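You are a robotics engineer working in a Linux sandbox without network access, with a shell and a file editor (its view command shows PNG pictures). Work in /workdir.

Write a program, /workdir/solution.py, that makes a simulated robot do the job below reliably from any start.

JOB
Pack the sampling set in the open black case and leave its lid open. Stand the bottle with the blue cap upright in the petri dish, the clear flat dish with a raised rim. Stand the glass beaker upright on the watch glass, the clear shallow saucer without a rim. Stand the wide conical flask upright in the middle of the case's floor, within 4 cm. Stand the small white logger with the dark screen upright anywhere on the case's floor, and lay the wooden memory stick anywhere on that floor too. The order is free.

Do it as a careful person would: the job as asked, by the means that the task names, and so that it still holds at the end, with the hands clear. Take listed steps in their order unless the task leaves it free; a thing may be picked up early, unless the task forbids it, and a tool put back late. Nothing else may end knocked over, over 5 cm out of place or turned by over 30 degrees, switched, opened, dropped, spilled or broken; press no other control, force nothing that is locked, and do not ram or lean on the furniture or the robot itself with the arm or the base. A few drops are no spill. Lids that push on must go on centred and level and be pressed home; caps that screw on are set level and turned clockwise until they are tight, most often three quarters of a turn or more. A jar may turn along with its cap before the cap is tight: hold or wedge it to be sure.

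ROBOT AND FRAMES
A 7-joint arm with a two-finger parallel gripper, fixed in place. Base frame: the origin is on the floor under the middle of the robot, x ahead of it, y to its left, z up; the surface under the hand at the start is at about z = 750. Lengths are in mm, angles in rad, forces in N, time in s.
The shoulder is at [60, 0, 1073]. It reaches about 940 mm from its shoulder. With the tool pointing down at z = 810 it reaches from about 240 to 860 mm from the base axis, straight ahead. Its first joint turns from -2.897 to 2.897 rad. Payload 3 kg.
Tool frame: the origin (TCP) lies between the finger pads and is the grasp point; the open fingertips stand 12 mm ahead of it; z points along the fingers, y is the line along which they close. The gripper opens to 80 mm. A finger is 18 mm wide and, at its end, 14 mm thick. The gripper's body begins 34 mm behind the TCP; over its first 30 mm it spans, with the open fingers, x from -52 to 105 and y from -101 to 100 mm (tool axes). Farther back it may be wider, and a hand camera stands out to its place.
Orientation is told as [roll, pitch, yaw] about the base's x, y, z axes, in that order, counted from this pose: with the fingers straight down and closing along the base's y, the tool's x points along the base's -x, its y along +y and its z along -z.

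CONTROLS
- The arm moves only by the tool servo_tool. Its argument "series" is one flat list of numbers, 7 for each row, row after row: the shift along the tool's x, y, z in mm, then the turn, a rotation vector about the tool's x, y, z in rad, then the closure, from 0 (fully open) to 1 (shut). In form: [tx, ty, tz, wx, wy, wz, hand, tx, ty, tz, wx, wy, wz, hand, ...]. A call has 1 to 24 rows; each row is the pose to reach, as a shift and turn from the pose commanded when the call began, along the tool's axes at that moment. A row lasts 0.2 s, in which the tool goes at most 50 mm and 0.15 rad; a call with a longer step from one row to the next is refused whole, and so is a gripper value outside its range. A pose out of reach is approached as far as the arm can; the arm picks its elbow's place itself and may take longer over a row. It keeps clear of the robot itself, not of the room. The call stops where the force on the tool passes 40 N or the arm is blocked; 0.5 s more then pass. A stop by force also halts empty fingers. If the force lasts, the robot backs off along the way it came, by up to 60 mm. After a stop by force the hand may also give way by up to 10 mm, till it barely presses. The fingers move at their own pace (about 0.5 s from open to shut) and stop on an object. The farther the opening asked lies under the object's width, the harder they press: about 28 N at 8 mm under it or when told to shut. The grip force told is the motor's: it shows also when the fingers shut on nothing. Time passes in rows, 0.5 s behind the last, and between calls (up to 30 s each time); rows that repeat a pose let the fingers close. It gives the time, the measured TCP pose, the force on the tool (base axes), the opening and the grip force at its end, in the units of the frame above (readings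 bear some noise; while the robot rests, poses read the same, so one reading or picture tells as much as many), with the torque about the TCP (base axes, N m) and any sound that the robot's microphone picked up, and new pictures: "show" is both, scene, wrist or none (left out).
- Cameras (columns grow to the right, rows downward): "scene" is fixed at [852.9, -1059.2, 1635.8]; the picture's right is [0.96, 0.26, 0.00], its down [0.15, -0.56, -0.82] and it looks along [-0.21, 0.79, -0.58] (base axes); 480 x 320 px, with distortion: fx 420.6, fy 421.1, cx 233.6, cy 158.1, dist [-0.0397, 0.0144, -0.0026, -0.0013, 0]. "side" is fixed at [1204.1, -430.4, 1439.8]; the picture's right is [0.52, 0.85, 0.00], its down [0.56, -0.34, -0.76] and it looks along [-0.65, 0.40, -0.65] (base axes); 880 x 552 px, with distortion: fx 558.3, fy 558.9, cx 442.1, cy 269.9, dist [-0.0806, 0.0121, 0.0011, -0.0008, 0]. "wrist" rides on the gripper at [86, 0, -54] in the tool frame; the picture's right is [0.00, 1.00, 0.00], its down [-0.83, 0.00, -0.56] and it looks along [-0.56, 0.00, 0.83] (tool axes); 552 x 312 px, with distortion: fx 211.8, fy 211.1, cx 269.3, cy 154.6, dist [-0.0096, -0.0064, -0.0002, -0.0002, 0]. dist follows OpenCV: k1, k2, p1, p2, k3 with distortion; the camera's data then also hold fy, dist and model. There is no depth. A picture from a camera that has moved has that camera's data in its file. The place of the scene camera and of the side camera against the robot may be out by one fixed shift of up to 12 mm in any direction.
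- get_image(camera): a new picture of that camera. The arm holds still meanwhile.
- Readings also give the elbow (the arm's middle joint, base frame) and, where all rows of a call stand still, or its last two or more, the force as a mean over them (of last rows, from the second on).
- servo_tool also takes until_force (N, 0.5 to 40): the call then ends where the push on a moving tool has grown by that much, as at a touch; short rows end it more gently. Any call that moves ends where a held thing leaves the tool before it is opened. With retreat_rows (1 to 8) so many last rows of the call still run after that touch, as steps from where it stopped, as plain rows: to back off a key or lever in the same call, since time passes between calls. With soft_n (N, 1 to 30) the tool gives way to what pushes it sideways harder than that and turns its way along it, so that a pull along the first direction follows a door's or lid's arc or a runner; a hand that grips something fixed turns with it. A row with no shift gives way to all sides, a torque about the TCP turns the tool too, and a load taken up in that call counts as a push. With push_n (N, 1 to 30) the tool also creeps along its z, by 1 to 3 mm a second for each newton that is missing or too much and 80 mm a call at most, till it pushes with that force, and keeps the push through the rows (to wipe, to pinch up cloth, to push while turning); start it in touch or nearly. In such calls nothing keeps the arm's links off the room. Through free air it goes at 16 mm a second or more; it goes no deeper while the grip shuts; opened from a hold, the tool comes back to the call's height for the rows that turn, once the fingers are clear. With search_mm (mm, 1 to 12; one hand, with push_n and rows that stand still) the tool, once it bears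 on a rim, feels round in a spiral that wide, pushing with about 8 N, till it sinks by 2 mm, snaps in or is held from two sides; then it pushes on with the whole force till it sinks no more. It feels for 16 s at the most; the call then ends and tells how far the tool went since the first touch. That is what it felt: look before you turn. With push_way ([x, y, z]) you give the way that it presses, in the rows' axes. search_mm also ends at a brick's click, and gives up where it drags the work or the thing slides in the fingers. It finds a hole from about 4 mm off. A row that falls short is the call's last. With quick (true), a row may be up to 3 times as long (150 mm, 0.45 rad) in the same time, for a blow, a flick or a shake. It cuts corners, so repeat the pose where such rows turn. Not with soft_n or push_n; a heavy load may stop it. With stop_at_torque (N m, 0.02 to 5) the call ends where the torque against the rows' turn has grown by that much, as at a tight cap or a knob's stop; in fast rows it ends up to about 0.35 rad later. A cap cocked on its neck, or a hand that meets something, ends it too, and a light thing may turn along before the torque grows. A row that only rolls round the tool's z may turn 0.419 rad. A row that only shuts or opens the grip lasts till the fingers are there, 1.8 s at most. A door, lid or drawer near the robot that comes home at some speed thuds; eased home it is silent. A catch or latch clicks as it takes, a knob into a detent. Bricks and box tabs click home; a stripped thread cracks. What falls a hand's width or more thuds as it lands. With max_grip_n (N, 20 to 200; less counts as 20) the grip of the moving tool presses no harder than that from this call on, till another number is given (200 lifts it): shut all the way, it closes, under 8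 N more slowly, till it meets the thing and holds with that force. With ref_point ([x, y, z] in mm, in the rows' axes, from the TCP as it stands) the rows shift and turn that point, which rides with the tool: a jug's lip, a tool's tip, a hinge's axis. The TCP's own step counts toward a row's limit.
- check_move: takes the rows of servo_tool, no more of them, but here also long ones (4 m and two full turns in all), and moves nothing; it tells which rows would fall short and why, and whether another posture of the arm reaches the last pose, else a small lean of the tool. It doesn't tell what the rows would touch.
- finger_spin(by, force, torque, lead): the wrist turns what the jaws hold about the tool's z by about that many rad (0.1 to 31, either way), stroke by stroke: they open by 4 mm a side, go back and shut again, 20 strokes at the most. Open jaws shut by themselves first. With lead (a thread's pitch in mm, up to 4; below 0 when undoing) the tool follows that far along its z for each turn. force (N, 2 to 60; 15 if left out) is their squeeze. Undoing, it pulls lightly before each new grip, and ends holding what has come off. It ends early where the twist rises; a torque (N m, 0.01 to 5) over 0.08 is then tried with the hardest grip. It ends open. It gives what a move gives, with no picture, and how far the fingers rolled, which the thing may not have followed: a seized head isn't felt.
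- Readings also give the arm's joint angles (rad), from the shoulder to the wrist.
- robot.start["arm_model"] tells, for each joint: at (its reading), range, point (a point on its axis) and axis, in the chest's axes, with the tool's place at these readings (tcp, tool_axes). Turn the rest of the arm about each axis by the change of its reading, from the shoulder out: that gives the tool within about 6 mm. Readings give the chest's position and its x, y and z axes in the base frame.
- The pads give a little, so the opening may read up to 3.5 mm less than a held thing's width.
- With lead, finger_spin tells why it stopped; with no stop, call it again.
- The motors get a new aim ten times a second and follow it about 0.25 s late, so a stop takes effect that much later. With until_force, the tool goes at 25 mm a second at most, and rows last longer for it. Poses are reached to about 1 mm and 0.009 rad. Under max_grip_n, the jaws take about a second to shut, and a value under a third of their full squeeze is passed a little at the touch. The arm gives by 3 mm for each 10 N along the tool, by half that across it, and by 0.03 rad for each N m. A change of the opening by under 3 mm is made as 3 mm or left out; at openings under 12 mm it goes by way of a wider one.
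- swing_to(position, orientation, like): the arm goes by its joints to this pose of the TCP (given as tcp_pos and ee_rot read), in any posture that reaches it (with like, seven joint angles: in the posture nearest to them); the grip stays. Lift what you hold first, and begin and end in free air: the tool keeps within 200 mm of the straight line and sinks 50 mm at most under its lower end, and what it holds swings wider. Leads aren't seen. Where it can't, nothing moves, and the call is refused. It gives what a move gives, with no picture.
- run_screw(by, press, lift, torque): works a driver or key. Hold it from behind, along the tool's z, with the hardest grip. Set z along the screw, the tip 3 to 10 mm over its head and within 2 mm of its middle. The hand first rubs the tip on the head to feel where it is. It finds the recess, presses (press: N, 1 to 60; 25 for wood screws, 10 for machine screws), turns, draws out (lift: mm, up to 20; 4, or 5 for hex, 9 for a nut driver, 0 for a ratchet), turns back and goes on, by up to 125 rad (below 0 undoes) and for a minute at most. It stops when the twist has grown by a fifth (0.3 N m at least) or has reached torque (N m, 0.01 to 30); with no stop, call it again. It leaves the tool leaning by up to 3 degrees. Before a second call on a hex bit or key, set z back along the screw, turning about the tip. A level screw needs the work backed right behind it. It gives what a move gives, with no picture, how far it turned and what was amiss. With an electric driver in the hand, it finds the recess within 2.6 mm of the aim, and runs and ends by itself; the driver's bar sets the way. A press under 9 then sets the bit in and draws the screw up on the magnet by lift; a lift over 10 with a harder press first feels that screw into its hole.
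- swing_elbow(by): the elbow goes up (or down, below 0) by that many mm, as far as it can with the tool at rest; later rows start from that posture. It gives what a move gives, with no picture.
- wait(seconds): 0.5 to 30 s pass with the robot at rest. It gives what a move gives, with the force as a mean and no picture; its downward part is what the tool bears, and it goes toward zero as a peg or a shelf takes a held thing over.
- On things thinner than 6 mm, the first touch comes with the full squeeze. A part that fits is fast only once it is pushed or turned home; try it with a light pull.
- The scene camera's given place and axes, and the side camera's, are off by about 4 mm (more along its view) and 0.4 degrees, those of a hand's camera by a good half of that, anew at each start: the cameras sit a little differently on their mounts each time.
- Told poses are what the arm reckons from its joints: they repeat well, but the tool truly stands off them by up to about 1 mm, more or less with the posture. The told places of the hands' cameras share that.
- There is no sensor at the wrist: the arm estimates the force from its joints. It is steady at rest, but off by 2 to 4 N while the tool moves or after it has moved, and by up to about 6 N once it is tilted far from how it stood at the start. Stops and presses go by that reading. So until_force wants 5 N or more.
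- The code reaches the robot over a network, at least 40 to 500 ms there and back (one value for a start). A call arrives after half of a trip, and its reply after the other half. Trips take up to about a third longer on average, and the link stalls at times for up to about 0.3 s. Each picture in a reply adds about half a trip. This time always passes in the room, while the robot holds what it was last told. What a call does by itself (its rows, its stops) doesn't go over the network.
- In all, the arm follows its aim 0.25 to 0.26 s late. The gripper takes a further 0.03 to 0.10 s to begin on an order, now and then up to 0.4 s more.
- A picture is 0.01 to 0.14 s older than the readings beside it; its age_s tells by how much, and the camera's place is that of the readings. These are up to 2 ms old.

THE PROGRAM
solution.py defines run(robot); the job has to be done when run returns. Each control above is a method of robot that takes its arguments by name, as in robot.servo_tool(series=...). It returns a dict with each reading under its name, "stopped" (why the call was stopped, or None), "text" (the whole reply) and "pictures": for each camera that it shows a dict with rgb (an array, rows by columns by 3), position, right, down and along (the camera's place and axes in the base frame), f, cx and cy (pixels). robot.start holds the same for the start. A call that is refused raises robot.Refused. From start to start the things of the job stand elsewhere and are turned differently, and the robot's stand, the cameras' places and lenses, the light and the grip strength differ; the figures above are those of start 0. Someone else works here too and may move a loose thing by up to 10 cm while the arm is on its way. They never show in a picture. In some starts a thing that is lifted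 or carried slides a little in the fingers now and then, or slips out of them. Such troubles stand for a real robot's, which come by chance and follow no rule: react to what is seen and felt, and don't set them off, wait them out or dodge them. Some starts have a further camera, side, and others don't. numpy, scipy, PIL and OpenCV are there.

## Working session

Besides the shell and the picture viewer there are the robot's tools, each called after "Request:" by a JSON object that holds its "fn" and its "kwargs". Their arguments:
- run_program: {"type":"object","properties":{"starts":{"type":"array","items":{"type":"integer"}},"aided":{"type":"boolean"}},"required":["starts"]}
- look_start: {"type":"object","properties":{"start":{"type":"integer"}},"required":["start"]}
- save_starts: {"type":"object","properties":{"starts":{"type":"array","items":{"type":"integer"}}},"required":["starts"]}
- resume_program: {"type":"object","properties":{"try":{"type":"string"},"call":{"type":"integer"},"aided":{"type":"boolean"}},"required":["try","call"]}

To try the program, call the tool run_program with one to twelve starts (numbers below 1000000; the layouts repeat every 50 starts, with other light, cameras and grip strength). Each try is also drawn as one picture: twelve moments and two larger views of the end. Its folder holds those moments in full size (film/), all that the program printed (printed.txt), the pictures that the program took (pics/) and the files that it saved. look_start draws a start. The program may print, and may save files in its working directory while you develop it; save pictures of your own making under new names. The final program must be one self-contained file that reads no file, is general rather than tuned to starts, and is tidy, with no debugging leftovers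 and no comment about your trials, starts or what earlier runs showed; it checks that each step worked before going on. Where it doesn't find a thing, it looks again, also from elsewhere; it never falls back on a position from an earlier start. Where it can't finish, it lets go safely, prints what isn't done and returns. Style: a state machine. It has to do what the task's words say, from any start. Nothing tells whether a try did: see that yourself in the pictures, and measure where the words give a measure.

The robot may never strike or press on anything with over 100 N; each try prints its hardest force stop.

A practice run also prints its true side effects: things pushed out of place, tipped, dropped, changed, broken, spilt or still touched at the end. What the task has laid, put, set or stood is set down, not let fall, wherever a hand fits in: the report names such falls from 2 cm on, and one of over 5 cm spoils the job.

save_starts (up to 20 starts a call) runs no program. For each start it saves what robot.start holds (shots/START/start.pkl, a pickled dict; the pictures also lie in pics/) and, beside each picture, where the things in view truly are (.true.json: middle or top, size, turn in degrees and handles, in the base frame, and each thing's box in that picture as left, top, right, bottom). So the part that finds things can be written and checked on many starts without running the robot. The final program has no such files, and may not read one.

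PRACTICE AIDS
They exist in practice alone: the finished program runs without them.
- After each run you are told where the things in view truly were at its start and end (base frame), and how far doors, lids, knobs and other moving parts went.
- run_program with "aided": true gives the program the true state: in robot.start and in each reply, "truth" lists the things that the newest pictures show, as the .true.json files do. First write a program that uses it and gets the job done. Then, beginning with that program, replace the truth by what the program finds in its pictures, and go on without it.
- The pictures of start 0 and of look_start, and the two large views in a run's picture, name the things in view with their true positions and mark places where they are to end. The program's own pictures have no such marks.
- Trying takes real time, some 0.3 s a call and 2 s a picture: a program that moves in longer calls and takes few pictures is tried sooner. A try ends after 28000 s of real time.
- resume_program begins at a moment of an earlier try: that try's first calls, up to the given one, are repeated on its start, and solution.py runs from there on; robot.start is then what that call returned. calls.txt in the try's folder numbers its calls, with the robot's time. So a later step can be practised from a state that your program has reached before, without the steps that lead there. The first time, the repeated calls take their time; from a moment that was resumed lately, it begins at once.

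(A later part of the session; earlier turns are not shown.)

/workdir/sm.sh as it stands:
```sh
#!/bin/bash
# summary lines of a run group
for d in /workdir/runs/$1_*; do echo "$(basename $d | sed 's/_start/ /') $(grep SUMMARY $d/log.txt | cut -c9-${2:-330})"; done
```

Request:
{"fn": "run_program", "kwargs": {"starts": [424,425,426,427,428,429,430,431,432,433,434,435], "aided": true}}

```text
start 424: the program ran to its end; ended at 240 s after 139 calls; force stops 0; side effects: none; picture: runs/036_start424/film.png
truly, at the start (base frame, mm): wooden memory stick middle [695.0, -385.0, 851.0], turned -164.0 degrees; tool case top [270.0, -550.0, 754.0], turned -180.0 degrees; room logger middle [739.0, -605.0, 884.0], turned -82.0 degrees; water bottle middle [185.0, -266.0, 818.0], turned -3.0 degrees; petri dish middle [360.0, -618.0, 761.0], turned -90.0 degrees; lab beaker middle [214.0, -367.0, 797.0], turned -97.0 degrees; watch glass middle [180.0, -618.0, 759.0], turned -90.0 degrees; conical flask middle [60.0, -550.0, 822.0], turned 72.0 degrees; tool case lid middle [270.0, -688.0, 933.0], turned to 100.0 degrees (shut 0.0, open 100.0); cap middle [185.0, -266.0, 879.0], turned -3.0 degrees; tool case middle [270.0, -550.0, 770.0], turned -180.0 degrees; 10 mm spanner middle [324.0, -690.0, 842.0], turned 2.0 degrees
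truly, at the end (base frame, mm): wooden memory stick middle [349.0, -502.0, 759.0], turned -149.0 degrees; tool case top [270.0, -550.0, 754.0], turned -180.0 degrees; room logger middle [190.0, -486.0, 792.0], turned 165.0 degrees; water bottle middle [360.0, -615.0, 826.0], turned 148.0 degrees; petri dish middle [360.0, -618.0, 761.0], turned -90.0 degrees; lab beaker middle [179.0, -620.0, 811.0], turned 58.0 degrees; watch glass middle [180.0, -618.0, 759.0], turned -90.0 degrees; conical flask middle [269.0, -550.0, 826.0], turned 75.0 degrees; logger key middle [190.0, -486.0, 831.0], slid to -0.0 (shut 0.0, open 2.0); cap middle [360.0, -615.0, 886.0], turned 148.0 degrees; tool case lid middle [270.0, -688.0, 933.0], turned to 100.0 degrees (shut 0.0, open 100.0); tool case middle [270.0, -550.0, 770.0], turned -180.0 degrees; 10 mm spanner middle [324.0, -691.0, 842.0], turned 2.0 degrees; small black box middle [318.0, -702.0, 792.0], turned -180.0 degrees; black box lid middle [318.0, -714.0, 793.0], turned -180.0 degrees; second ctrl key middle [527.0, -448.0, 771.0], slid to -0.0 (shut 0.0, open 3.0)
truly, parts that move: tool case lid turns from 0 (shut) to 100 (open) degrees: 100 at the start, 100 to 100 on the way, 100 at the end; second alt key slides from 0 (shut) to 3 (open) mm: -0 at the start, -0 to -0 on the way, -0 at the end; space key slides from 0 (shut) to 3 (open) mm: -0 at the start, -0 to -0 on the way, -0 at the end; sys key slides from 0 (shut) to 3 (open) mm: -0 at the start, -0 to -0 on the way, -0 at the end; menu key slides from 0 (shut) to 3 (open) mm: -0 at the start, -0 to -0 on the way, -0 at the end; second ctrl key slides from 0 (shut) to 3 (open) mm: -0 at the start, -0 to -0 on the way, -0 at the end; right key slides from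 0 (shut) to 3 (open) mm: -0 at the start, -0 to -0 on the way, -0 at the end; down key slides from 0 (shut) to 3 (open) mm: -0 at the start, -0 to -0 on the way, -0 at the end
All five things are packed.

start 425: the program ran to its end; ended at 299 s after 159 calls; force stops 0; side effects: none; picture: runs/036_start425/film.png
truly, at the start (base frame, mm): wooden memory stick middle [466.0, 599.0, 851.0], turned 86.0 degrees; tool case top [691.0, 148.0, 754.0], turned 93.0 degrees; room logger middle [663.0, 672.0, 884.0], turned -12.0 degrees; water bottle middle [447.0, 133.0, 818.0], turned -143.0 degrees; petri dish middle [627.0, 55.0, 761.0], turned -177.0 degrees; lab beaker middle [363.0, 250.0, 797.0], turned -106.0 degrees; watch glass middle [619.0, 235.0, 759.0], turned -177.0 degrees; conical flask middle [542.0, -148.0, 822.0], turned 126.0 degrees; space key middle [355.0, 424.0, 771.0], slid to -0.0 (shut 0.0, open 3.0); letter b key middle [352.0, 443.0, 771.0], slid to -0.0 (shut 0.0, open 3.0); letter n key middle [371.0, 444.0, 771.0], slid to -0.0 (shut 0.0, open 3.0); letter v key middle [333.0, 443.0, 771.0], slid to -0.0 (shut 0.0, open 3.0); letter m key middle [390.0, 444.0, 771.0], slid to -0.0 (shut 0.0, open 3.0); letter c key middle [314.0, 442.0, 771.0], slid to -0.0 (shut 0.0, open 3.0); comma key middle [409.0, 445.0, 771.0], slid to -0.0 (shut 0.0, open 3.0); second alt key middle [426.0, 426.0, 771.0], slid to -0.0 (shut 0.0, open 3.0)
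truly, at the end (base frame, mm): wooden memory stick middle [710.0, 66.0, 759.0], turned -178.0 degrees; tool case top [691.0, 148.0, 754.0], turned 93.0 degrees; room logger middle [760.0, 38.0, 792.0], turned 2.0 degrees; water bottle middle [628.0, 54.0, 826.0], turned 43.0 degrees; petri dish middle [628.0, 55.0, 761.0], turned -177.0 degrees; lab beaker middle [620.0, 234.0, 811.0], turned 152.0 degrees; watch glass middle [619.0, 235.0, 759.0], turned -177.0 degrees; conical flask middle [667.0, 146.0, 826.0], turned -172.0 degrees; black box lid middle [760.0, 210.0, 815.0], turned -87.0 degrees; small black box middle [744.0, 209.0, 813.0], turned -87.0 degrees; cap middle [628.0, 54.0, 886.0], turned 43.0 degrees; logger key middle [760.0, 38.0, 831.0], slid to -0.0 (shut 0.0, open 2.0); tool case lid middle [553.0, 141.0, 933.0], turned to 100.0 degrees (shut 0.0, open 100.0); vial cap middle [850.0, 154.0, 782.0], turned 0.0 degrees; vial cap middle [850.0, 197.0, 782.0], turned 0.0 degrees; vial cap middle [893.0, 154.0, 782.0], turned 0.0 degrees
truly, parts that move: space key slides from 0 (shut) to 3 (open) mm: -0 at the start, -0 to -0 on the way, -0 at the end; letter b key slides from 0 (shut) to 3 (open) mm: -0 at the start, -0 to -0 on the way, -0 at the end; letter n key slides from 0 (shut) to 3 (open) mm: -0 at the start, -0 to -0 on the way, -0 at the end; letter v key slides from 0 (shut) to 3 (open) mm: -0 at the start, -0 to -0 on the way, -0 at the end; letter m key slides from 0 (shut) to 3 (open) mm: -0 at the start, -0 to -0 on the way, -0 at the end; letter c key slides from 0 (shut) to 3 (open) mm: -0 at the start, -0 to -0 on the way, -0 at the end; comma key slides from 0 (shut) to 3 (open) mm: -0 at the start, -0 to -0 on the way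, -0 at the end; second alt key slides from 0 (shut) to 3 (open) mm: -0 at the start, -0 to -0 on the way, -0 at the end
The bottle slipped out of the hand; looking for it.
All five things are packed.

start 426: the program ran to its end; ended at 255 s after 152 calls; force stops 0; side effects: none; picture: runs/036_start426/film.png
truly, at the start (base frame, mm): wooden memory stick middle [707.0, 166.0, 851.0], turned -8.0 degrees; tool case top [579.0, -339.0, 754.0], turned -33.0 degrees; room logger middle [913.0, -37.0, 884.0], turned -108.0 degrees; water bottle middle [279.0, -319.0, 818.0], turned 66.0 degrees; petri dish middle [541.0, -232.0, 761.0], turned 57.0 degrees; lab beaker middle [419.0, -60.0, 797.0], turned -173.0 degrees; watch glass middle [691.0, -331.0, 760.0], turned 57.0 degrees; conical flask middle [376.0, -527.0, 822.0], turned -159.0 degrees; tool case lid middle [655.0, -223.0, 933.0], turned to 100.0 degrees (shut 0.0, open 100.0); second alt key middle [603.0, 0.0, 771.0], slid to -0.0 (shut 0.0, open 3.0); sys key middle [620.0, -17.0, 771.0], slid to -0.0 (shut 0.0, open 3.0); menu key middle [637.0, -33.0, 771.0], slid to -0.0 (shut 0.0, open 3.0); space key middle [551.0, 49.0, 771.0], slid to -0.0 (shut 0.0, open 3.0); dot key middle [618.0, 12.0, 771.0], slid to -0.0 (shut 0.0, open 3.0); comma key middle [604.0, 25.0, 771.0], slid to -0.0 (shut 0.0, open 3.0); slash key middle [631.0, -1.0, 771.0], slid to -0.0 (shut 0.0, open 3.0)
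truly, at the end (base frame, mm): wooden memory stick middle [478.0, -349.0, 759.0], turned 12.0 degrees; tool case top [579.0, -339.0, 754.0], turned -33.0 degrees; room logger middle [514.0, -412.0, 792.0], turned -33.0 degrees; water bottle middle [541.0, -233.0, 826.0], turned 48.0 degrees; petri dish middle [541.0, -232.0, 761.0], turned 57.0 degrees; lab beaker middle [703.0, -332.0, 811.0], turned 159.0 degrees; watch glass middle [700.0, -331.0, 759.0], turned 58.0 degrees; conical flask middle [551.0, -339.0, 826.0], turned -118.0 degrees; logger key middle [514.0, -412.0, 831.0], slid to -0.0 (shut 0.0, open 2.0); cap middle [541.0, -233.0, 886.0], turned 48.0 degrees; tool case lid middle [655.0, -223.0, 933.0], turned to 100.0 degrees (shut 0.0, open 100.0); small black box middle [620.0, -366.0, 796.0], turned -103.0 degrees; black box lid middle [636.0, -369.0, 798.0], turned -103.0 degrees; tool case middle [579.0, -339.0, 770.0], turned -33.0 degrees; vial cap middle [710.0, -492.0, 782.0], turned -45.0 degrees; vial cap middle [740.0, -461.0, 782.0], turned -45.0 degrees
truly, parts that move: tool case lid turns from 0 (shut) to 100 (open) degrees: 100 at the start, 100 to 100 on the way, 100 at the end; second alt key slides from 0 (shut) to 3 (open) mm: -0 at the start, -0 to -0 on the way, -0 at the end; sys key slides from 0 (shut) to 3 (open) mm: -0 at the start, -0 to -0 on the way, -0 at the end; menu key slides from 0 (shut) to 3 (open) mm: -0 at the start, -0 to -0 on the way, -0 at the end; space key slides from 0 (shut) to 3 (open) mm: -0 at the start, -0 to -0 on the way, -0 at the end; dot key slides from 0 (shut) to 3 (open) mm: -0 at the start, -0 to -0 on the way, -0 at the end; comma key slides from 0 (shut) to 3 (open) mm: -0 at the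 start, -0 to -0 on the way, -0 at the end; slash key slides from 0 (shut) to 3 (open) mm: -0 at the start, -0 to -0 on the way, -0 at the end
All five things are packed.

start 427: the program ran to its end; ended at 263 s after 139 calls; force stops 0; side effects: none; picture: runs/036_start427/film.png
truly, at the start (base frame, mm): wooden memory stick middle [800.0, 182.0, 851.0], turned 37.0 degrees; tool case top [555.0, -347.0, 754.0], turned 140.0 degrees; room logger middle [972.0, -18.0, 884.0], turned -83.0 degrees; water bottle middle [338.0, -170.0, 818.0], turned -110.0 degrees; petri dish middle [581.0, -457.0, 761.0], turned -130.0 degrees; lab beaker middle [465.0, -118.0, 797.0], turned 73.0 degrees; watch glass middle [442.0, -342.0, 759.0], turned -130.0 degrees; conical flask middle [198.0, -460.0, 822.0], turned 17.0 degrees; tool case lid middle [467.0, -454.0, 933.0], turned to 100.0 degrees (shut 0.0, open 100.0); cap middle [338.0, -170.0, 879.0], turned -110.0 degrees; tool case middle [555.0, -347.0, 770.0], turned 140.0 degrees; 10 mm spanner middle [492.0, -504.0, 753.0], turned -30.0 degrees
truly, at the end (base frame, mm): wooden memory stick middle [646.0, -339.0, 759.0], turned 20.0 degrees; tool case top [555.0, -347.0, 754.0], turned 140.0 degrees; room logger middle [525.0, -261.0, 792.0], turned 20.0 degrees; water bottle middle [583.0, -457.0, 826.0], turned 16.0 degrees; petri dish middle [581.0, -457.0, 761.0], turned -130.0 degrees; lab beaker middle [442.0, -341.0, 811.0], turned -112.0 degrees; watch glass middle [442.0, -342.0, 759.0], turned -130.0 degrees; conical flask middle [558.0, -340.0, 826.0], turned 36.0 degrees; logger key middle [525.0, -261.0, 831.0], slid to -0.0 (shut 0.0, open 2.0); cap middle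 [583.0, -457.0, 886.0], turned 16.0 degrees; tool case lid middle [467.0, -454.0, 933.0], turned to 100.0 degrees (shut 0.0, open 100.0); tool case middle [555.0, -347.0, 770.0], turned 140.0 degrees; small black box middle [791.0, -408.0, 792.0], turned -137.0 degrees; down key middle [759.0, -82.0, 771.0], slid to -0.0 (shut 0.0, open 3.0); left key middle [745.0, -69.0, 771.0], slid to -0.0 (shut 0.0, open 3.0); right key middle [773.0, -95.0, 771.0], slid to -0.0 (shut 0.0, open 3.0)
truly, parts that move: tool case lid turns from 0 (shut) to 100 (open) degrees: 100 at the start, 100 to 100 on the way, 100 at the end; space key slides from 0 (shut) to 3 (open) mm: -0 at the start, -0 to -0 on the way, -0 at the end; alt key slides from 0 (shut) to 3 (open) mm: -0 at the start, -0 to -0 on the way, -0 at the end; second alt key slides from 0 (shut) to 3 (open) mm: -0 at the start, -0 to -0 on the way, -0 at the end; fn key slides from 0 (shut) to 3 (open) mm: -0 at the start, -0 to -0 on the way, -0 at the end; letter b key slides from 0 (shut) to 3 (open) mm: -0 at the start, -0 to -0 on the way, -0 at the end; letter v key slides from 0 (shut) to 3 (open) mm: -0 at the start, -0 to -0 on the way, -0 at the end; left key slides from 0 (shut) to 3 (open) mm: -0 at the start, -0 to -0 on the way, -0 at the end
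All five things are packed.

start 428: the program ran to its end; ended at 226 s after 138 calls; force stops 0; side effects: none; picture: runs/036_start428/film.png
truly, at the start (base frame, mm): wooden memory stick middle [824.0, 170.0, 851.0], turned -80.0 degrees; tool case top [636.0, -279.0, 754.0], turned 125.0 degrees; room logger middle [963.0, 43.0, 884.0], turned 114.0 degrees; water bottle middle [460.0, -112.0, 818.0], turned -111.0 degrees; petri dish middle [633.0, -392.0, 761.0], turned -145.0 degrees; lab beaker middle [540.0, -38.0, 797.0], turned -170.0 degrees; watch glass middle [528.0, -245.0, 759.0], turned -145.0 degrees; conical flask middle [373.0, -460.0, 822.0], turned 89.0 degrees; tool case lid middle [523.0, -359.0, 933.0], turned to 100.0 degrees (shut 0.0, open 100.0); cap middle [460.0, -112.0, 879.0], turned -111.0 degrees; 10 mm spanner middle [535.0, -414.0, 753.0], turned -47.0 degrees; tool case middle [636.0, -279.0, 770.0], turned 125.0 degrees; small black box middle [740.0, -311.0, 817.0], turned -130.0 degrees; black box lid middle [752.0, -323.0, 819.0], turned -130.0 degrees
truly, at the end (base frame, mm): wooden memory stick middle [652.0, -192.0, 759.0], turned -115.0 degrees; tool case top [636.0, -279.0, 754.0], turned 125.0 degrees; room logger middle [584.0, -179.0, 792.0], turned -145.0 degrees; water bottle middle [636.0, -391.0, 826.0], turned -166.0 degrees; petri dish middle [633.0, -392.0, 761.0], turned -145.0 degrees; lab beaker middle [529.0, -244.0, 811.0], turned -130.0 degrees; watch glass middle [528.0, -245.0, 759.0], turned -145.0 degrees; conical flask middle [642.0, -275.0, 826.0], turned 109.0 degrees; logger key middle [584.0, -179.0, 831.0], slid to -0.0 (shut 0.0, open 2.0); small black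 box middle [740.0, -311.0, 817.0], turned -130.0 degrees; black box lid middle [752.0, -323.0, 819.0], turned -130.0 degrees; cap middle [636.0, -391.0, 886.0], turned -166.0 degrees; tool case lid middle [523.0, -359.0, 933.0], turned to 100.0 degrees (shut 0.0, open 100.0); tool case middle [636.0, -279.0, 770.0], turned 125.0 degrees; pad dot key middle [819.0, -69.0, 771.0], slid to -0.0 (shut 0.0, open 3.0); pad zero key middle [799.0, -49.0, 771.0], slid to -0.0 (shut 0.0, open 3.0)
truly, parts that move: tool case lid turns from 0 (shut) to 100 (open) degrees: 100 at the start, 100 to 100 on the way, 100 at the end; second alt key slides from 0 (shut) to 3 (open) mm: -0 at the start, -0 to -0 on the way, -0 at the end; space key slides from 0 (shut) to 3 (open) mm: -0 at the start, -0 to -0 on the way, -0 at the end; sys key slides from 0 (shut) to 3 (open) mm: -0 at the start, -0 to -0 on the way, -0 at the end; menu key slides from 0 (shut) to 3 (open) mm: -0 at the start, -0 to -0 on the way, -0 at the end; letter m key slides from 0 (shut) to 3 (open) mm: -0 at the start, -0 to -0 on the way, -0 at the end; comma key slides from 0 (shut) to 3 (open) mm: -0 at the start, -0 to -0 on the way, -0 at the end; logger key slides from 0 (shut) to 2 (open) mm: -0 at the start, -0 to -0 on the way, -0 at the end
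All five things are packed.

start 429: the program ran to its end; ended at 269 s after 165 calls; force stops 0; side effects: none; picture: runs/036_start429/film.png
truly, at the start (base frame, mm): wooden memory stick middle [800.0, 131.0, 851.0], turned 4.0 degrees; tool case top [576.0, -310.0, 754.0], turned 38.0 degrees; room logger middle [885.0, 75.0, 884.0], turned 103.0 degrees; water bottle middle [303.0, -228.0, 818.0], turned -3.0 degrees; petri dish middle [463.0, -311.0, 761.0], turned 128.0 degrees; lab beaker middle [411.0, -45.0, 797.0], turned -29.0 degrees; watch glass middle [605.0, -201.0, 759.0], turned 128.0 degrees; conical flask middle [119.0, -359.0, 822.0], turned -112.0 degrees; cap middle [303.0, -228.0, 879.0], turned -3.0 degrees; tool case lid middle [491.0, -200.0, 933.0], turned to 100.0 degrees (shut 0.0, open 100.0); 10 mm spanner middle [438.0, -215.0, 753.0], turned -133.0 degrees; tool case middle [576.0, -310.0, 770.0], turned 38.0 degrees; small black box middle [669.0, -307.0, 815.0], turned -130.0 degrees
truly, at the end (base frame, mm): wooden memory stick middle [552.0, -411.0, 759.0], turned 173.0 degrees; tool case top [576.0, -310.0, 754.0], turned 38.0 degrees; room logger middle [497.0, -391.0, 792.0], turned 127.0 degrees; water bottle middle [464.0, -312.0, 826.0], turned 94.0 degrees; petri dish middle [463.0, -311.0, 761.0], turned 128.0 degrees; lab beaker middle [608.0, -201.0, 811.0], turned 157.0 degrees; watch glass middle [605.0, -201.0, 759.0], turned 128.0 degrees; conical flask middle [569.0, -311.0, 826.0], turned -105.0 degrees; black box lid middle [683.0, -320.0, 817.0], turned -132.0 degrees; small black box middle [669.0, -307.0, 815.0], turned -130.0 degrees; cap middle [464.0, -312.0, 886.0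], turned 94.0 degrees; logger key middle [497.0, -391.0, 831.0], slid to -0.0 (shut 0.0, open 2.0); tool case lid middle [491.0, -200.0, 933.0], turned to 100.0 degrees (shut 0.0, open 100.0); vial cap middle [710.0, -421.0, 782.0], turned -45.0 degrees; vial cap middle [740.0, -390.0, 782.0], turned -45.0 degrees; vial cap middle [740.0, -451.0, 782.0], turned -45.0 degrees
truly, parts that move: tool case lid turns from 0 (shut) to 100 (open) degrees: 100 at the start, 100 to 100 on the way, 100 at the end; space key slides from 0 (shut) to 3 (open) mm: -0 at the start, -0 to -0 on the way, -0 at the end; second alt key slides from 0 (shut) to 3 (open) mm: -0 at the start, -0 to -0 on the way, -0 at the end; sys key slides from 0 (shut) to 3 (open) mm: -0 at the start, -0 to -0 on the way, -0 at the end; menu key slides from 0 (shut) to 3 (open) mm: -0 at the start, -0 to -0 on the way, -0 at the end; logger key slides from 0 (shut) to 2 (open) mm: -0 at the start, -0 to -0 on the way, -0 at the end; monitor screen turns from 0 (shut) to 14 (open) degrees: -0 at the start, -0.1 to -0 on the way, -0.1 at the end; scr key slides from 0 (shut) to 3 (open) mm: -0 at the start, -0 to -0 on the way, -0 at the end
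The beaker slipped out of the hand; looking for it.
All five things are packed.

start 430: the program ran to its end; ended at 259 s after 150 calls; force stops 0; side effects: none; picture: runs/036_start430/film.png
truly, at the start (base frame, mm): wooden memory stick middle [468.0, 671.0, 851.0], turned 10.0 degrees; tool case top [609.0, 191.0, 754.0], turned -90.0 degrees; room logger middle [686.0, 667.0, 884.0], turned 12.0 degrees; water bottle middle [385.0, 153.0, 818.0], turned 148.0 degrees; petri dish middle [677.0, 281.0, 761.0], turned 0.0 degrees; lab beaker middle [371.0, 283.0, 797.0], turned -121.0 degrees; watch glass middle [677.0, 101.0, 759.0], turned 0.0 degrees; conical flask middle [682.0, -33.0, 822.0], turned 39.0 degrees; chromatograph plus key middle [28.0, 393.0, 974.0], slid to -0.0 (shut 0.0, open 2.0); chromatograph standby key middle [42.0, 393.0, 1163.0], slid to -0.0 (shut 0.0, open 2.0); chromatograph cool key middle [16.0, 393.0, 1163.0], slid to -0.0 (shut 0.0, open 2.0); chromatograph minus key middle [-18.0, 393.0, 974.0], slid to -0.0 (shut 0.0, open 2.0); chromatograph stop key middle [-8.0, 393.0, 1163.0], slid to -0.0 (shut 0.0, open 2.0); chromatograph start key middle [-32.0, 393.0, 1163.0], slid to -0.0 (shut 0.0, open 2.0); cap middle [385.0, 153.0, 879.0], turned 148.0 degrees; ctrl key middle [286.0, 472.0, 771.0], slid to -0.0 (shut 0.0, open 3.0)
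truly, at the end (base frame, mm): wooden memory stick middle [562.0, 272.0, 759.0], turned -60.0 degrees; tool case top [609.0, 191.0, 754.0], turned -90.0 degrees; room logger middle [547.0, 110.0, 792.0], turned -105.0 degrees; water bottle middle [676.0, 280.0, 826.0], turned -2.0 degrees; petri dish middle [677.0, 281.0, 761.0], turned 0.0 degrees; lab beaker middle [677.0, 101.0, 811.0], turned 15.0 degrees; watch glass middle [677.0, 101.0, 759.0], turned 0.0 degrees; conical flask middle [611.0, 191.0, 826.0], turned 52.0 degrees; logger key middle [547.0, 110.0, 831.0], slid to -0.0 (shut 0.0, open 2.0); cap middle [676.0, 280.0, 886.0], turned -2.0 degrees; tool case lid middle [747.0, 192.0, 933.0], turned to 100.0 degrees (shut 0.0, open 100.0); tool case middle [609.0, 191.0, 770.0], turned -90.0 degrees; small black box middle [795.0, 268.0, 792.0], turned -90.0 degrees; sys key middle [500.0, 476.0, 771.0], slid to -0.0 (shut 0.0, open 3.0); menu key middle [524.0, 477.0, 771.0], slid to -0.0 (shut 0.0, open 3.0); second alt key middle [476.0, 476.0, 771.0], slid to -0.0 (shut 0.0, open 3.0)
truly, parts that move: chromatograph plus key slides from 0 (shut) to 2 (open) mm: -0 at the start, -0 to -0 on the way, -0 at the end; chromatograph standby key slides from 0 (shut) to 2 (open) mm: -0 at the start, -0 to -0 on the way, -0 at the end; chromatograph cool key slides from 0 (shut) to 2 (open) mm: -0 at the start, -0 to -0 on the way, -0 at the end; chromatograph minus key slides from 0 (shut) to 2 (open) mm: -0 at the start, -0 to -0 on the way, -0 at the end; chromatograph stop key slides from 0 (shut) to 2 (open) mm: -0 at the start, -0 to -0 on the way, -0 at the end; chromatograph start key slides from 0 (shut) to 2 (open) mm: -0 at the start, -0 to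 -0 on the way, -0 at the end; ctrl key slides from 0 (shut) to 3 (open) mm: -0 at the start, -0 to -0 on the way, -0 at the end; tool case lid turns from 0 (shut) to 100 (open) degrees: 100 at the start, 100 to 100 on the way, 100 at the end
The flask slid in the fingers; taking it anew.
All five things are packed.

start 431: the program ran to its end; ended at 238 s after 157 calls; force stops 0; side effects: none; picture: runs/036_start431/film.png
truly, at the start (base frame, mm): wooden memory stick middle [404.0, 652.0, 851.0], turned 147.0 degrees; tool case top [550.0, 220.0, 754.0], turned -90.0 degrees; room logger middle [505.0, 653.0, 884.0], turned 142.0 degrees; water bottle middle [352.0, 133.0, 818.0], turned -29.0 degrees; petri dish middle [618.0, 310.0, 761.0], turned 0.0 degrees; lab beaker middle [318.0, 260.0, 797.0], turned -14.0 degrees; watch glass middle [618.0, 130.0, 759.0], turned 0.0 degrees; conical flask middle [522.0, -15.0, 822.0], turned -79.0 degrees; cap middle [352.0, 133.0, 879.0], turned -29.0 degrees; tool case lid middle [688.0, 220.0, 933.0], turned to 100.0 degrees (shut 0.0, open 100.0); tool case middle [550.0, 220.0, 770.0], turned -90.0 degrees; 10 mm spanner middle [690.0, 274.0, 842.0], turned 92.0 degrees; small black box middle [702.0, 268.0, 792.0], turned -90.0 degrees
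truly, at the end (base frame, mm): wooden memory stick middle [502.0, 299.0, 759.0], turned 120.0 degrees; tool case top [550.0, 220.0, 754.0], turned -90.0 degrees; room logger middle [502.0, 155.0, 792.0], turned 150.0 degrees; water bottle middle [617.0, 308.0, 826.0], turned 121.0 degrees; petri dish middle [618.0, 310.0, 761.0], turned 0.0 degrees; lab beaker middle [616.0, 129.0, 811.0], turned 14.0 degrees; watch glass middle [618.0, 130.0, 759.0], turned 0.0 degrees; conical flask middle [551.0, 219.0, 826.0], turned -90.0 degrees; logger key middle [502.0, 155.0, 831.0], slid to -0.0 (shut 0.0, open 2.0); cap middle [617.0, 308.0, 886.0], turned 121.0 degrees; tool case lid middle [688.0, 220.0, 933.0], turned to 100.0 degrees (shut 0.0, open 100.0); tool case middle [550.0, 220.0, 770.0], turned -90.0 degrees; 10 mm spanner middle [690.0, 274.0, 842.0], turned 92.0 degrees; small black box middle [702.0, 268.0, 792.0], turned -90.0 degrees; second ctrl key middle [448.0, 478.0, 771.0], slid to -0.0 (shut 0.0, open 3.0); menu key middle [424.0, 477.0, 771.0], slid to -0.0 (shut 0.0, open 3.0)
truly, parts that move: tool case lid turns from 0 (shut) to 100 (open) degrees: 100 at the start, 100 to 100 on the way, 100 at the end; space key slides from 0 (shut) to 3 (open) mm: -0 at the start, -0 to -0 on the way, -0 at the end; second alt key slides from 0 (shut) to 3 (open) mm: -0 at the start, -0 to -0 on the way, -0 at the end; sys key slides from 0 (shut) to 3 (open) mm: -0 at the start, -0 to -0 on the way, -0 at the end; menu key slides from 0 (shut) to 3 (open) mm: -0 at the start, -0 to -0 on the way, -0 at the end; letter m key slides from 0 (shut) to 3 (open) mm: -0 at the start, -0 to -0 on the way, -0 at the end; logger key slides from 0 (shut) to 2 (open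) mm: -0 at the start, -0 to -0 on the way, -0 at the end; monitor screen turns from 0 (shut) to 14 (open) degrees: -0 at the start, -0 to -0 on the way, -0 at the end
The flask slid in the fingers; taking it anew.
All five things are packed.

start 432: the program ran to its end; ended at 298 s after 155 calls; force stops 0; side effects: none; picture: runs/036_start432/film.png
truly, at the start (base frame, mm): wooden memory stick middle [660.0, -405.0, 851.0], turned 153.0 degrees; tool case top [220.0, -550.0, 754.0], turned -180.0 degrees; room logger middle [651.0, -529.0, 884.0], turned 60.0 degrees; water bottle middle [148.0, -255.0, 818.0], turned 10.0 degrees; petri dish middle [310.0, -618.0, 761.0], turned -90.0 degrees; lab beaker middle [147.0, -360.0, 797.0], turned -81.0 degrees; watch glass middle [130.0, -618.0, 759.0], turned -90.0 degrees; conical flask middle [21.0, -349.0, 822.0], turned -10.0 degrees; cap middle [148.0, -255.0, 879.0], turned 10.0 degrees; chromatograph standby key middle [393.0, 58.0, 1163.0], slid to -0.0 (shut 0.0, open 2.0); chromatograph cool key middle [393.0, 84.0, 1163.0], slid to -0.0 (shut 0.0, open 2.0); chromatograph plus key middle [393.0, 72.0, 974.0], slid to -0.0 (shut 0.0, open 2.0); alt key middle [473.0, -234.0, 771.0], slid to -0.0 (shut 0.0, open 3.0); space key middle [474.0, -305.0, 771.0], slid to -0.0 (shut 0.0, open 3.0); fn key middle [472.0, -210.0, 771.0], slid to -0.0 (shut 0.0, open 3.0); ctrl key middle [472.0, -187.0, 771.0], slid to -0.0 (shut 0.0, open 3.0)
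truly, at the end (base frame, mm): wooden memory stick middle [284.0, -502.0, 759.0], turned -135.0 degrees; tool case top [220.0, -550.0, 754.0], turned -180.0 degrees; room logger middle [156.0, -502.0, 792.0], turned 45.0 degrees; water bottle middle [311.0, -615.0, 826.0], turned 176.0 degrees; petri dish middle [310.0, -618.0, 761.0], turned -90.0 degrees; lab beaker middle [129.0, -619.0, 811.0], turned 75.0 degrees; watch glass middle [130.0, -618.0, 759.0], turned -90.0 degrees; conical flask middle [220.0, -549.0, 826.0], turned 20.0 degrees; logger key middle [156.0, -502.0, 831.0], slid to -0.0 (shut 0.0, open 2.0); cap middle [311.0, -615.0, 886.0], turned 176.0 degrees; tool case lid middle [220.0, -688.0, 933.0], turned to 100.0 degrees (shut 0.0, open 100.0); tool case middle [220.0, -550.0, 770.0], turned -180.0 degrees; 10 mm spanner middle [274.0, -691.0, 842.0], turned 2.0 degrees; small black box middle [268.0, -702.0, 792.0], turned -180.0 degrees; black box lid middle [268.0, -714.0, 793.0], turned -180.0 degrees; second ctrl key middle [477.0, -448.0, 771.0], slid to -0.0 (shut 0.0, open 3.0)
truly, parts that move: chromatograph standby key slides from 0 (shut) to 2 (open) mm: -0 at the start, -0 to -0 on the way, -0 at the end; chromatograph cool key slides from 0 (shut) to 2 (open) mm: -0 at the start, -0 to -0 on the way, -0 at the end; chromatograph plus key slides from 0 (shut) to 2 (open) mm: -0 at the start, -0 to -0 on the way, -0 at the end; alt key slides from 0 (shut) to 3 (open) mm: -0 at the start, -0 to -0 on the way, -0 at the end; space key slides from 0 (shut) to 3 (open) mm: -0 at the start, -0 to -0 on the way, -0 at the end; fn key slides from 0 (shut) to 3 (open) mm: -0 at the start, -0 to -0 on the way, -0 at the end; ctrl key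 slides from 0 (shut) to 3 (open) mm: -0 at the start, -0 to -0 on the way, -0 at the end; second alt key slides from 0 (shut) to 3 (open) mm: -0 at the start, -0 to -0 on the way, -0 at the end
The beaker slipped out of the hand; looking for it.
All five things are packed.

start 433: the program ran to its end; ended at 257 s after 149 calls; force stops 0; side effects: none; picture: runs/036_start433/film.png
truly, at the start (base frame, mm): wooden memory stick middle [829.0, 98.0, 851.0], turned -10.0 degrees; tool case top [584.0, -360.0, 754.0], turned 26.0 degrees; room logger middle [935.0, 13.0, 884.0], turned 21.0 degrees; water bottle middle [285.0, -217.0, 818.0], turned 8.0 degrees; petri dish middle [474.0, -339.0, 761.0], turned 116.0 degrees; lab beaker middle [395.0, -162.0, 797.0], turned -8.0 degrees; watch glass middle [635.0, -260.0, 759.0], turned 116.0 degrees; conical flask middle [333.0, -533.0, 822.0], turned -155.0 degrees; tool case lid middle [524.0, -236.0, 933.0], turned to 100.0 degrees (shut 0.0, open 100.0); cap middle [285.0, -217.0, 879.0], turned 8.0 degrees; 10 mm spanner middle [468.0, -240.0, 753.0], turned -145.0 degrees; tool case middle [584.0, -360.0, 770.0], turned 26.0 degrees
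truly, at the end (base frame, mm): wooden memory stick middle [531.0, -440.0, 759.0], turned -154.0 degrees; tool case top [583.0, -361.0, 754.0], turned 26.0 degrees; room logger middle [675.0, -370.0, 792.0], turned 41.0 degrees; water bottle middle [472.0, -340.0, 826.0], turned 78.0 degrees; petri dish middle [473.0, -339.0, 761.0], turned 116.0 degrees; lab beaker middle [636.0, -259.0, 811.0], turned -127.0 degrees; watch glass middle [635.0, -261.0, 759.0], turned 116.0 degrees; conical flask middle [580.0, -368.0, 826.0], turned -172.0 degrees; logger key middle [675.0, -370.0, 831.0], slid to -0.0 (shut 0.0, open 2.0); cap middle [472.0, -340.0, 886.0], turned 78.0 degrees; tool case lid middle [523.0, -237.0, 933.0], turned to 100.0 degrees (shut 0.0, open 100.0); tool case middle [583.0, -361.0, 770.0], turned 26.0 degrees; small black box middle [802.0, -354.0, 815.0], turned -130.0 degrees; vial cap middle [781.0, -492.0, 782.0], turned -45.0 degrees; black box lid middle [811.0, -363.0, 816.0], turned -130.0 degrees; sample vial middle [781.0, -492.0, 768.0], turned -45.0 degrees
truly, parts that move: tool case lid turns from 0 (shut) to 100 (open) degrees: 100 at the start, 100 to 100 on the way, 100 at the end; space key slides from 0 (shut) to 3 (open) mm: -0 at the start, -0 to -0 on the way, -0 at the end; alt key slides from 0 (shut) to 3 (open) mm: -0 at the start, -0 to -0 on the way, -0 at the end; second alt key slides from 0 (shut) to 3 (open) mm: -0 at the start, -0 to -0 on the way, -0 at the end; fn key slides from 0 (shut) to 3 (open) mm: -0 at the start, -0 to -0 on the way, -0 at the end; letter b key slides from 0 (shut) to 3 (open) mm: -0 at the start, -0 to -0 on the way, -0 at the end; logger key slides from 0 (shut) to 2 (open) mm: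 -0 at the start, -0 to -0 on the way, -0 at the end; monitor screen turns from 0 (shut) to 14 (open) degrees: -0 at the start, -0 to -0 on the way, -0 at the end
The flask slipped out of the hand; looking for it.
All five things are packed.

start 434: the program ran to its end; ended at 262 s after 131 calls; force stops 0; side effects: none; picture: runs/036_start434/film.png
truly, at the start (base frame, mm): wooden memory stick middle [672.0, 206.0, 851.0], turned -34.0 degrees; tool case top [509.0, -268.0, 754.0], turned -135.0 degrees; room logger middle [851.0, -13.0, 884.0], turned -46.0 degrees; water bottle middle [273.0, -214.0, 818.0], turned -160.0 degrees; petri dish middle [621.0, -253.0, 761.0], turned -45.0 degrees; lab beaker middle [399.0, -122.0, 797.0], turned -135.0 degrees; watch glass middle [493.0, -380.0, 759.0], turned -45.0 degrees; conical flask middle [287.0, -390.0, 822.0], turned 73.0 degrees; cap middle [273.0, -214.0, 879.0], turned -160.0 degrees; tool case lid middle [607.0, -366.0, 933.0], turned to 100.0 degrees (shut 0.0, open 100.0); tool case middle [509.0, -268.0, 770.0], turned -135.0 degrees; 10 mm spanner middle [647.0, -330.0, 842.0], turned 47.0 degrees; small black box middle [651.0, -342.0, 792.0], turned -135.0 degrees; black box lid middle [659.0, -351.0, 793.0], turned -135.0 degrees
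truly, at the end (base frame, mm): wooden memory stick middle [520.0, -190.0, 759.0], turned -90.0 degrees; tool case top [509.0, -268.0, 754.0], turned -135.0 degrees; room logger middle [418.0, -292.0, 792.0], turned -90.0 degrees; water bottle middle [618.0, -255.0, 826.0], turned 20.0 degrees; petri dish middle [621.0, -253.0, 761.0], turned -45.0 degrees; lab beaker middle [493.0, -383.0, 811.0], turned 90.0 degrees; watch glass middle [493.0, -380.0, 759.0], turned -45.0 degrees; conical flask middle [509.0, -270.0, 826.0], turned 163.0 degrees; logger key middle [418.0, -292.0, 831.0], slid to -0.0 (shut 0.0, open 2.0); cap middle [618.0, -255.0, 886.0], turned 20.0 degrees; tool case lid middle [607.0, -366.0, 933.0], turned to 100.0 degrees (shut 0.0, open 100.0); tool case middle [509.0, -268.0, 770.0], turned -135.0 degrees; 10 mm spanner middle [647.0, -330.0, 842.0], turned 47.0 degrees; small black box middle [651.0, -342.0, 792.0], turned -135.0 degrees; black box lid middle [659.0, -351.0, 793.0], turned -135.0 degrees; second ctrl key middle [619.0, -14.0, 771.0], slid to -0.0 (shut 0.0, open 3.0)
truly, parts that move: tool case lid turns from 0 (shut) to 100 (open) degrees: 100 at the start, 100 to 100 on the way, 100 at the end; space key slides from 0 (shut) to 3 (open) mm: -0 at the start, -0 to -0 on the way, -0 at the end; second alt key slides from 0 (shut) to 3 (open) mm: -0 at the start, -0 to -0 on the way, -0 at the end; sys key slides from 0 (shut) to 3 (open) mm: -0 at the start, -0 to -0 on the way, -0 at the end; alt key slides from 0 (shut) to 3 (open) mm: -0 at the start, -0 to -0 on the way, -0 at the end; letter n key slides from 0 (shut) to 3 (open) mm: -0 at the start, -0 to -0 on the way, -0 at the end; letter b key slides from 0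 (shut) to 3 (open) mm: -0 at the start, -0 to -0 on the way, -0 at the end; letter m key slides from 0 (shut) to 3 (open) mm: -0 at the start, -0 to -0 on the way, -0 at the end
All five things are packed.

start 435: the program ran to its end; ended at 352 s after 237 calls; force stops 2, the hardest at 45 N; side effects: none; picture: runs/036_start435/film.png
truly, at the start (base frame, mm): wooden memory stick middle [390.0, 725.0, 851.0], turned 90.0 degrees; tool case top [603.0, 221.0, 754.0], turned 171.0 degrees; room logger middle [606.0, 721.0, 884.0], turned 109.0 degrees; water bottle middle [336.0, 155.0, 818.0], turned 65.0 degrees; petri dish middle [681.0, 139.0, 761.0], turned -99.0 degrees; lab beaker middle [311.0, 309.0, 797.0], turned -75.0 degrees; watch glass middle [503.0, 169.0, 759.0], turned -99.0 degrees; conical flask middle [562.0, -26.0, 822.0], turned 161.0 degrees; cap middle [336.0, 155.0, 879.0], turned 65.0 degrees; tool case lid middle [580.0, 85.0, 933.0], turned to 100.0 degrees (shut 0.0, open 100.0); second alt key middle [426.0, 526.0, 771.0], slid to -0.0 (shut 0.0, open 3.0); sys key middle [450.0, 526.0, 771.0], slid to -0.0 (shut 0.0, open 3.0); menu key middle [474.0, 527.0, 771.0], slid to -0.0 (shut 0.0, open 3.0); second ctrl key middle [498.0, 528.0, 771.0], slid to -0.0 (shut 0.0, open 3.0); space key middle [355.0, 524.0, 771.0], slid to -0.0 (shut 0.0, open 3.0); dot key middle [428.0, 545.0, 771.0], slid to -0.0 (shut 0.0, open 3.0)
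truly, at the end (base frame, mm): wooden memory stick middle [550.0, 294.0, 759.0], turned 111.0 degrees; tool case top [603.0, 221.0, 754.0], turned 171.0 degrees; room logger middle [674.0, 257.0, 792.0], turned 81.0 degrees; water bottle middle [681.0, 139.0, 826.0], turned 70.0 degrees; petri dish middle [681.0, 139.0, 761.0], turned -99.0 degrees; lab beaker middle [502.0, 170.0, 811.0], turned -70.0 degrees; watch glass middle [503.0, 169.0, 759.0], turned -99.0 degrees; conical flask middle [595.0, 221.0, 826.0], turned -146.0 degrees; logger key middle [674.0, 257.0, 831.0], slid to -0.0 (shut 0.0, open 2.0); small black box middle [746.0, 317.0, 832.0], turned -97.0 degrees; cap middle [681.0, 139.0, 886.0], turned 70.0 degrees; black box lid middle [762.0, 316.0, 834.0], turned -97.0 degrees; tool case lid middle [580.0, 85.0, 933.0], turned to 100.0 degrees (shut 0.0, open 100.0); tool case middle [603.0, 221.0, 770.0], turned 171.0 degrees; right key middle [564.0, 529.0, 771.0], slid to -0.0 (shut 0.0, open 3.0); pad zero key middle [600.0, 530.0, 771.0], slid to -0.0 (shut 0.0, open 3.0)
truly, parts that move: tool case lid turns from 0 (shut) to 100 (open) degrees: 100 at the start, 100 to 100 on the way, 100 at the end; second alt key slides from 0 (shut) to 3 (open) mm: -0 at the start, -0 to -0 on the way, -0 at the end; sys key slides from 0 (shut) to 3 (open) mm: -0 at the start, -0 to -0 on the way, -0 at the end; menu key slides from 0 (shut) to 3 (open) mm: -0 at the start, -0 to -0 on the way, -0 at the end; second ctrl key slides from 0 (shut) to 3 (open) mm: -0 at the start, -0 to -0 on the way, -0 at the end; space key slides from 0 (shut) to 3 (open) mm: -0 at the start, -0 to -0 on the way, -0 at the end; dot key slides from 0 (shut) to 3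 (open) mm: -0 at the start, -0 to -0 on the way, -0 at the end; letter m key slides from 0 (shut) to 3 (open) mm: -0 at the start, -0 to -0 on the way, -0 at the end
The flask slipped out of the hand; looking for it.
The flask slid in the fingers; taking it anew.
The flask slid in the fingers; taking it anew.
The flask slipped out of the hand; looking for it.
All five things are packed.
```

```bash
cd /workdir; ./sm.sh 036 260; grep SUMMARY runs/036_start435/log.txt; awk '/^approach flask/{p=1} p' runs/036_start435/log.txt | grep -n "stopped\|^[a-z]\|MOVED\|slide\|search\|toppled\|plan" | cut -c1-190 | head -100
```

```text
036 424 woo log bea2 bot3 fla1 493s calls140 moved conical flask 93 t0 @approach flask; relocate flask
036 425 woo log bea1 bot1 fla24 624s calls160 moved wooden memory stick 31 t0 @approach stick; moved wooden memory stick 20 t0 @approach stick; relocate stick; stop@hoist bottle:stopped in row 5: the held thing left the tool; the commande; recover bottle; relo
036 426 woo log bea3 bot1 fla28 542s calls153 moved watch glass 1 t10 @grasp box; moved watch glass 1 t0 @grasp box; shift box; moved watch glass 8 t0 @shift box; release box; relocate box
036 427 woo log bea1 bot2 fla8 528s calls140 
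036 428 woo log bea1 bot3 fla7 471s calls139 
036 429 woo log bea3 bot1 fla7 548s calls166 stop@hoist beaker:stopped in row 5: the held thing left the tool; the commande; recover beaker; relocate beaker; moved lab beaker 54 t0 @approach beaker; moved lab beaker 5 t0 @approach beaker; relocate beaker; relo
036 430 woo log bea0 bot1 fla2 500s calls151 slide@try_hold flask [  1.7   0.4 -14.7] true[  1.6   0.9 -14. ]; release flask; relocate flask
036 431 woo log bea2 bot2 fla1 546s calls158 moved lab beaker 66 t0 @approach beaker; relocate beaker; slide@try_hold flask [  1.4  -2.3 -26.2] true[  0.4  -2.4 -25. ]; release flask; relocate flask
036 432 woo log bea1 bot3 fla1 589s calls156 stop@hoist beaker:stopped in row 5: the held thing left the tool; the commande; recover beaker; relocate beaker
036 433 woo log bea2 bot1 fla8 558s calls150 stop@hoist flask:stopped in row 6: the held thing left the tool; the commande; recover flask; relocate flask
036 434 woo log bea3 bot4 fla2 517s calls132 
036 435 woo log bea1 bot0 fla8 729s calls238 stop@hoist flask:stopped in row 5: the held thing left the tool; the commande; recover flask; relocate flask; stop@relocate flask:the force on the tool passed its limit at 45 N (the readings; slide@try_hold flask [ 
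SUMMARY woo log bea1 bot0 fla8 729s calls238 stop@hoist flask:stopped in row 5: the held thing left the tool; the commande; recover flask; relocate flask; stop@relocate flask:the force on the tool passed its limit at 45 N (the readings; slide@try_hold flask [ -1.1   4.1 -23.3] true[ -2.3   5.3 -22. ]; release flask; relocate flask; slide@try_hold flask [ -0.8   3.  -11.5] true[ -0.9   1.7 -13. ]; release flask; relocate flask; moved conical flask 86 t0 @relocate flask; stop@hoist flask:stopped in row 4: the held thing left the tool; the commande; recover flask; relocate flask; stop@relocate flask:the force on the tool passed its limit at 40 N (the readings
1:approach flask
11:grasp flask
16:try_hold flask
18:  slide [ 0. -0.  0.] true [ 0.8 -0.1 -1. ] 0
19:hoist flask
20:    118 servo 183 [561.3, -25.7, 929.7] [0.3, 1.3, -2.8] 33.3 0.0 stopped in row 5: the held thing left the tool; the commanded pose is now the measured one 
21:recover flask
23:relocate flask
29:  search flask 2 0.50 e[-1.4 -0.5] z0 0.2s
30:  toppled flask 0.29 e[ 31.1  29.1 -40.3] t99/0 1s
33:  search flask 3 0.55 e[-0.8 -0.3] z0 0.3s
34:  toppled flask 0.45 e[ 63.  149.2 -28. ] t75/0 2s
50:  search flask 5 0.24 e[ 64.9 125.4] z4 0.2s
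51:choose flask
52:  plan flask w35 tilt30 n3 3s
53:approach flask
63:grasp flask
68:try_hold flask
70:  slide [ -1.1   4.1 -23.3] true [ -2.3   5.3 -22. ] 1
71:    154 servo 237 [552.1, -28.2, 895.5] [0.4, 1.4, -2.2] 36.6 21.7 stopped in row 6: the force on the tool changed by as much as was asked; the commanded pose now lies ['stops so far: 1, 
72:release flask
75:relocate flask
80:  search flask 2 0.61 e[-0.2 -2. ] z0 0.2s
81:  toppled flask 0.30 e[ 59.2  -5.4 -40.3] t99/0 1s
82:choose flask
83:  plan flask w35 tilt30 n1 2s
84:approach flask
91:grasp flask
96:try_hold flask
98:  slide [ -0.8   3.  -11.5] true [ -0.9   1.7 -13. ] 0
99:    170 servo 259 [547.9, -24.5, 887.6] [-0.9, 0.1, 0.5] 36.3 21.4 stopped in row 9: the force on the tool changed by as much as was asked; the commanded pose now lies ['stops so far: 1, 
100:release flask
103:relocate flask
105:  MOVED conical flask [548. -23. 822.] [632.  -5. 822.] 0
109:  search flask 2 0.54 e[-1.7 -0.9] z0 0.2s
110:  toppled flask 0.44 e[-21.4 124.4 -24. ] t74/0 2s
113:  search flask 3 0.58 e[-1.1 -0.9] z0 0.4s
114:  toppled flask 0.43 e[-21.7 127.5 -29.3] t75/0 2s
115:choose flask
116:  plan flask w35 tilt45 n1 2s
117:approach flask
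124:grasp flask
129:try_hold flask
131:  slide [-0.  0. -0.] true [-0.3  1.4 -0. ] 0
132:hoist flask
133:    188 servo 283 [631.4, -5.8, 931.2] [1.7, 2.8, -0.7] 34.0 0.1 stopped in row 4: the held thing left the tool; the commanded pose is now the measured one ['stops so far: 1, the hardest
134:recover flask
136:relocate flask
142:  search flask 2 0.61 e[-0.7 -0.7] z0 0.2s
143:  toppled flask 0.46 e[-23.6 136.  -24.2] t77/0 2s
159:  search flask 4 0.25 e[-27.4 109.8] z4 0.1s
160:choose flask
161:  plan flask w35 tilt-30 n3 2s
162:approach flask
172:grasp flask
177:try_hold flask
179:  slide [-0.  0.  0.] true [ 1.4 -0.6 -1. ] 0
180:hoist flask
182:carry flask
187:aim flask
189:  slide [-0.  0.  0.] true [0.3 0.3 0. ] 0
190:set_down flask
192:    229 servo 345 [594.5, 220.2, 878.4] [1.1, 0.4, -0.3] 35.1 21.8 stopped in row 13: the force on the tool changed by as much as was asked; the commanded pose now lie ['stops so far: 2,
195:check flask
198:choose flask
199:review flask
210:  search petri dish 2 0.35 e[ 2.8 -0.4] z0 0.2s
211:  search watch glass 2 0.64 e[ 1.6 -1.7] z0 0.2s
212:finish flask
213:SUMMARY woo log bea1 bot0 fla8 729s calls238 stop@hoist flask:stopped in row 5: the held thing left the tool; the commande; recover flask; relocate flask; stop@relocate flask:the force o
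```

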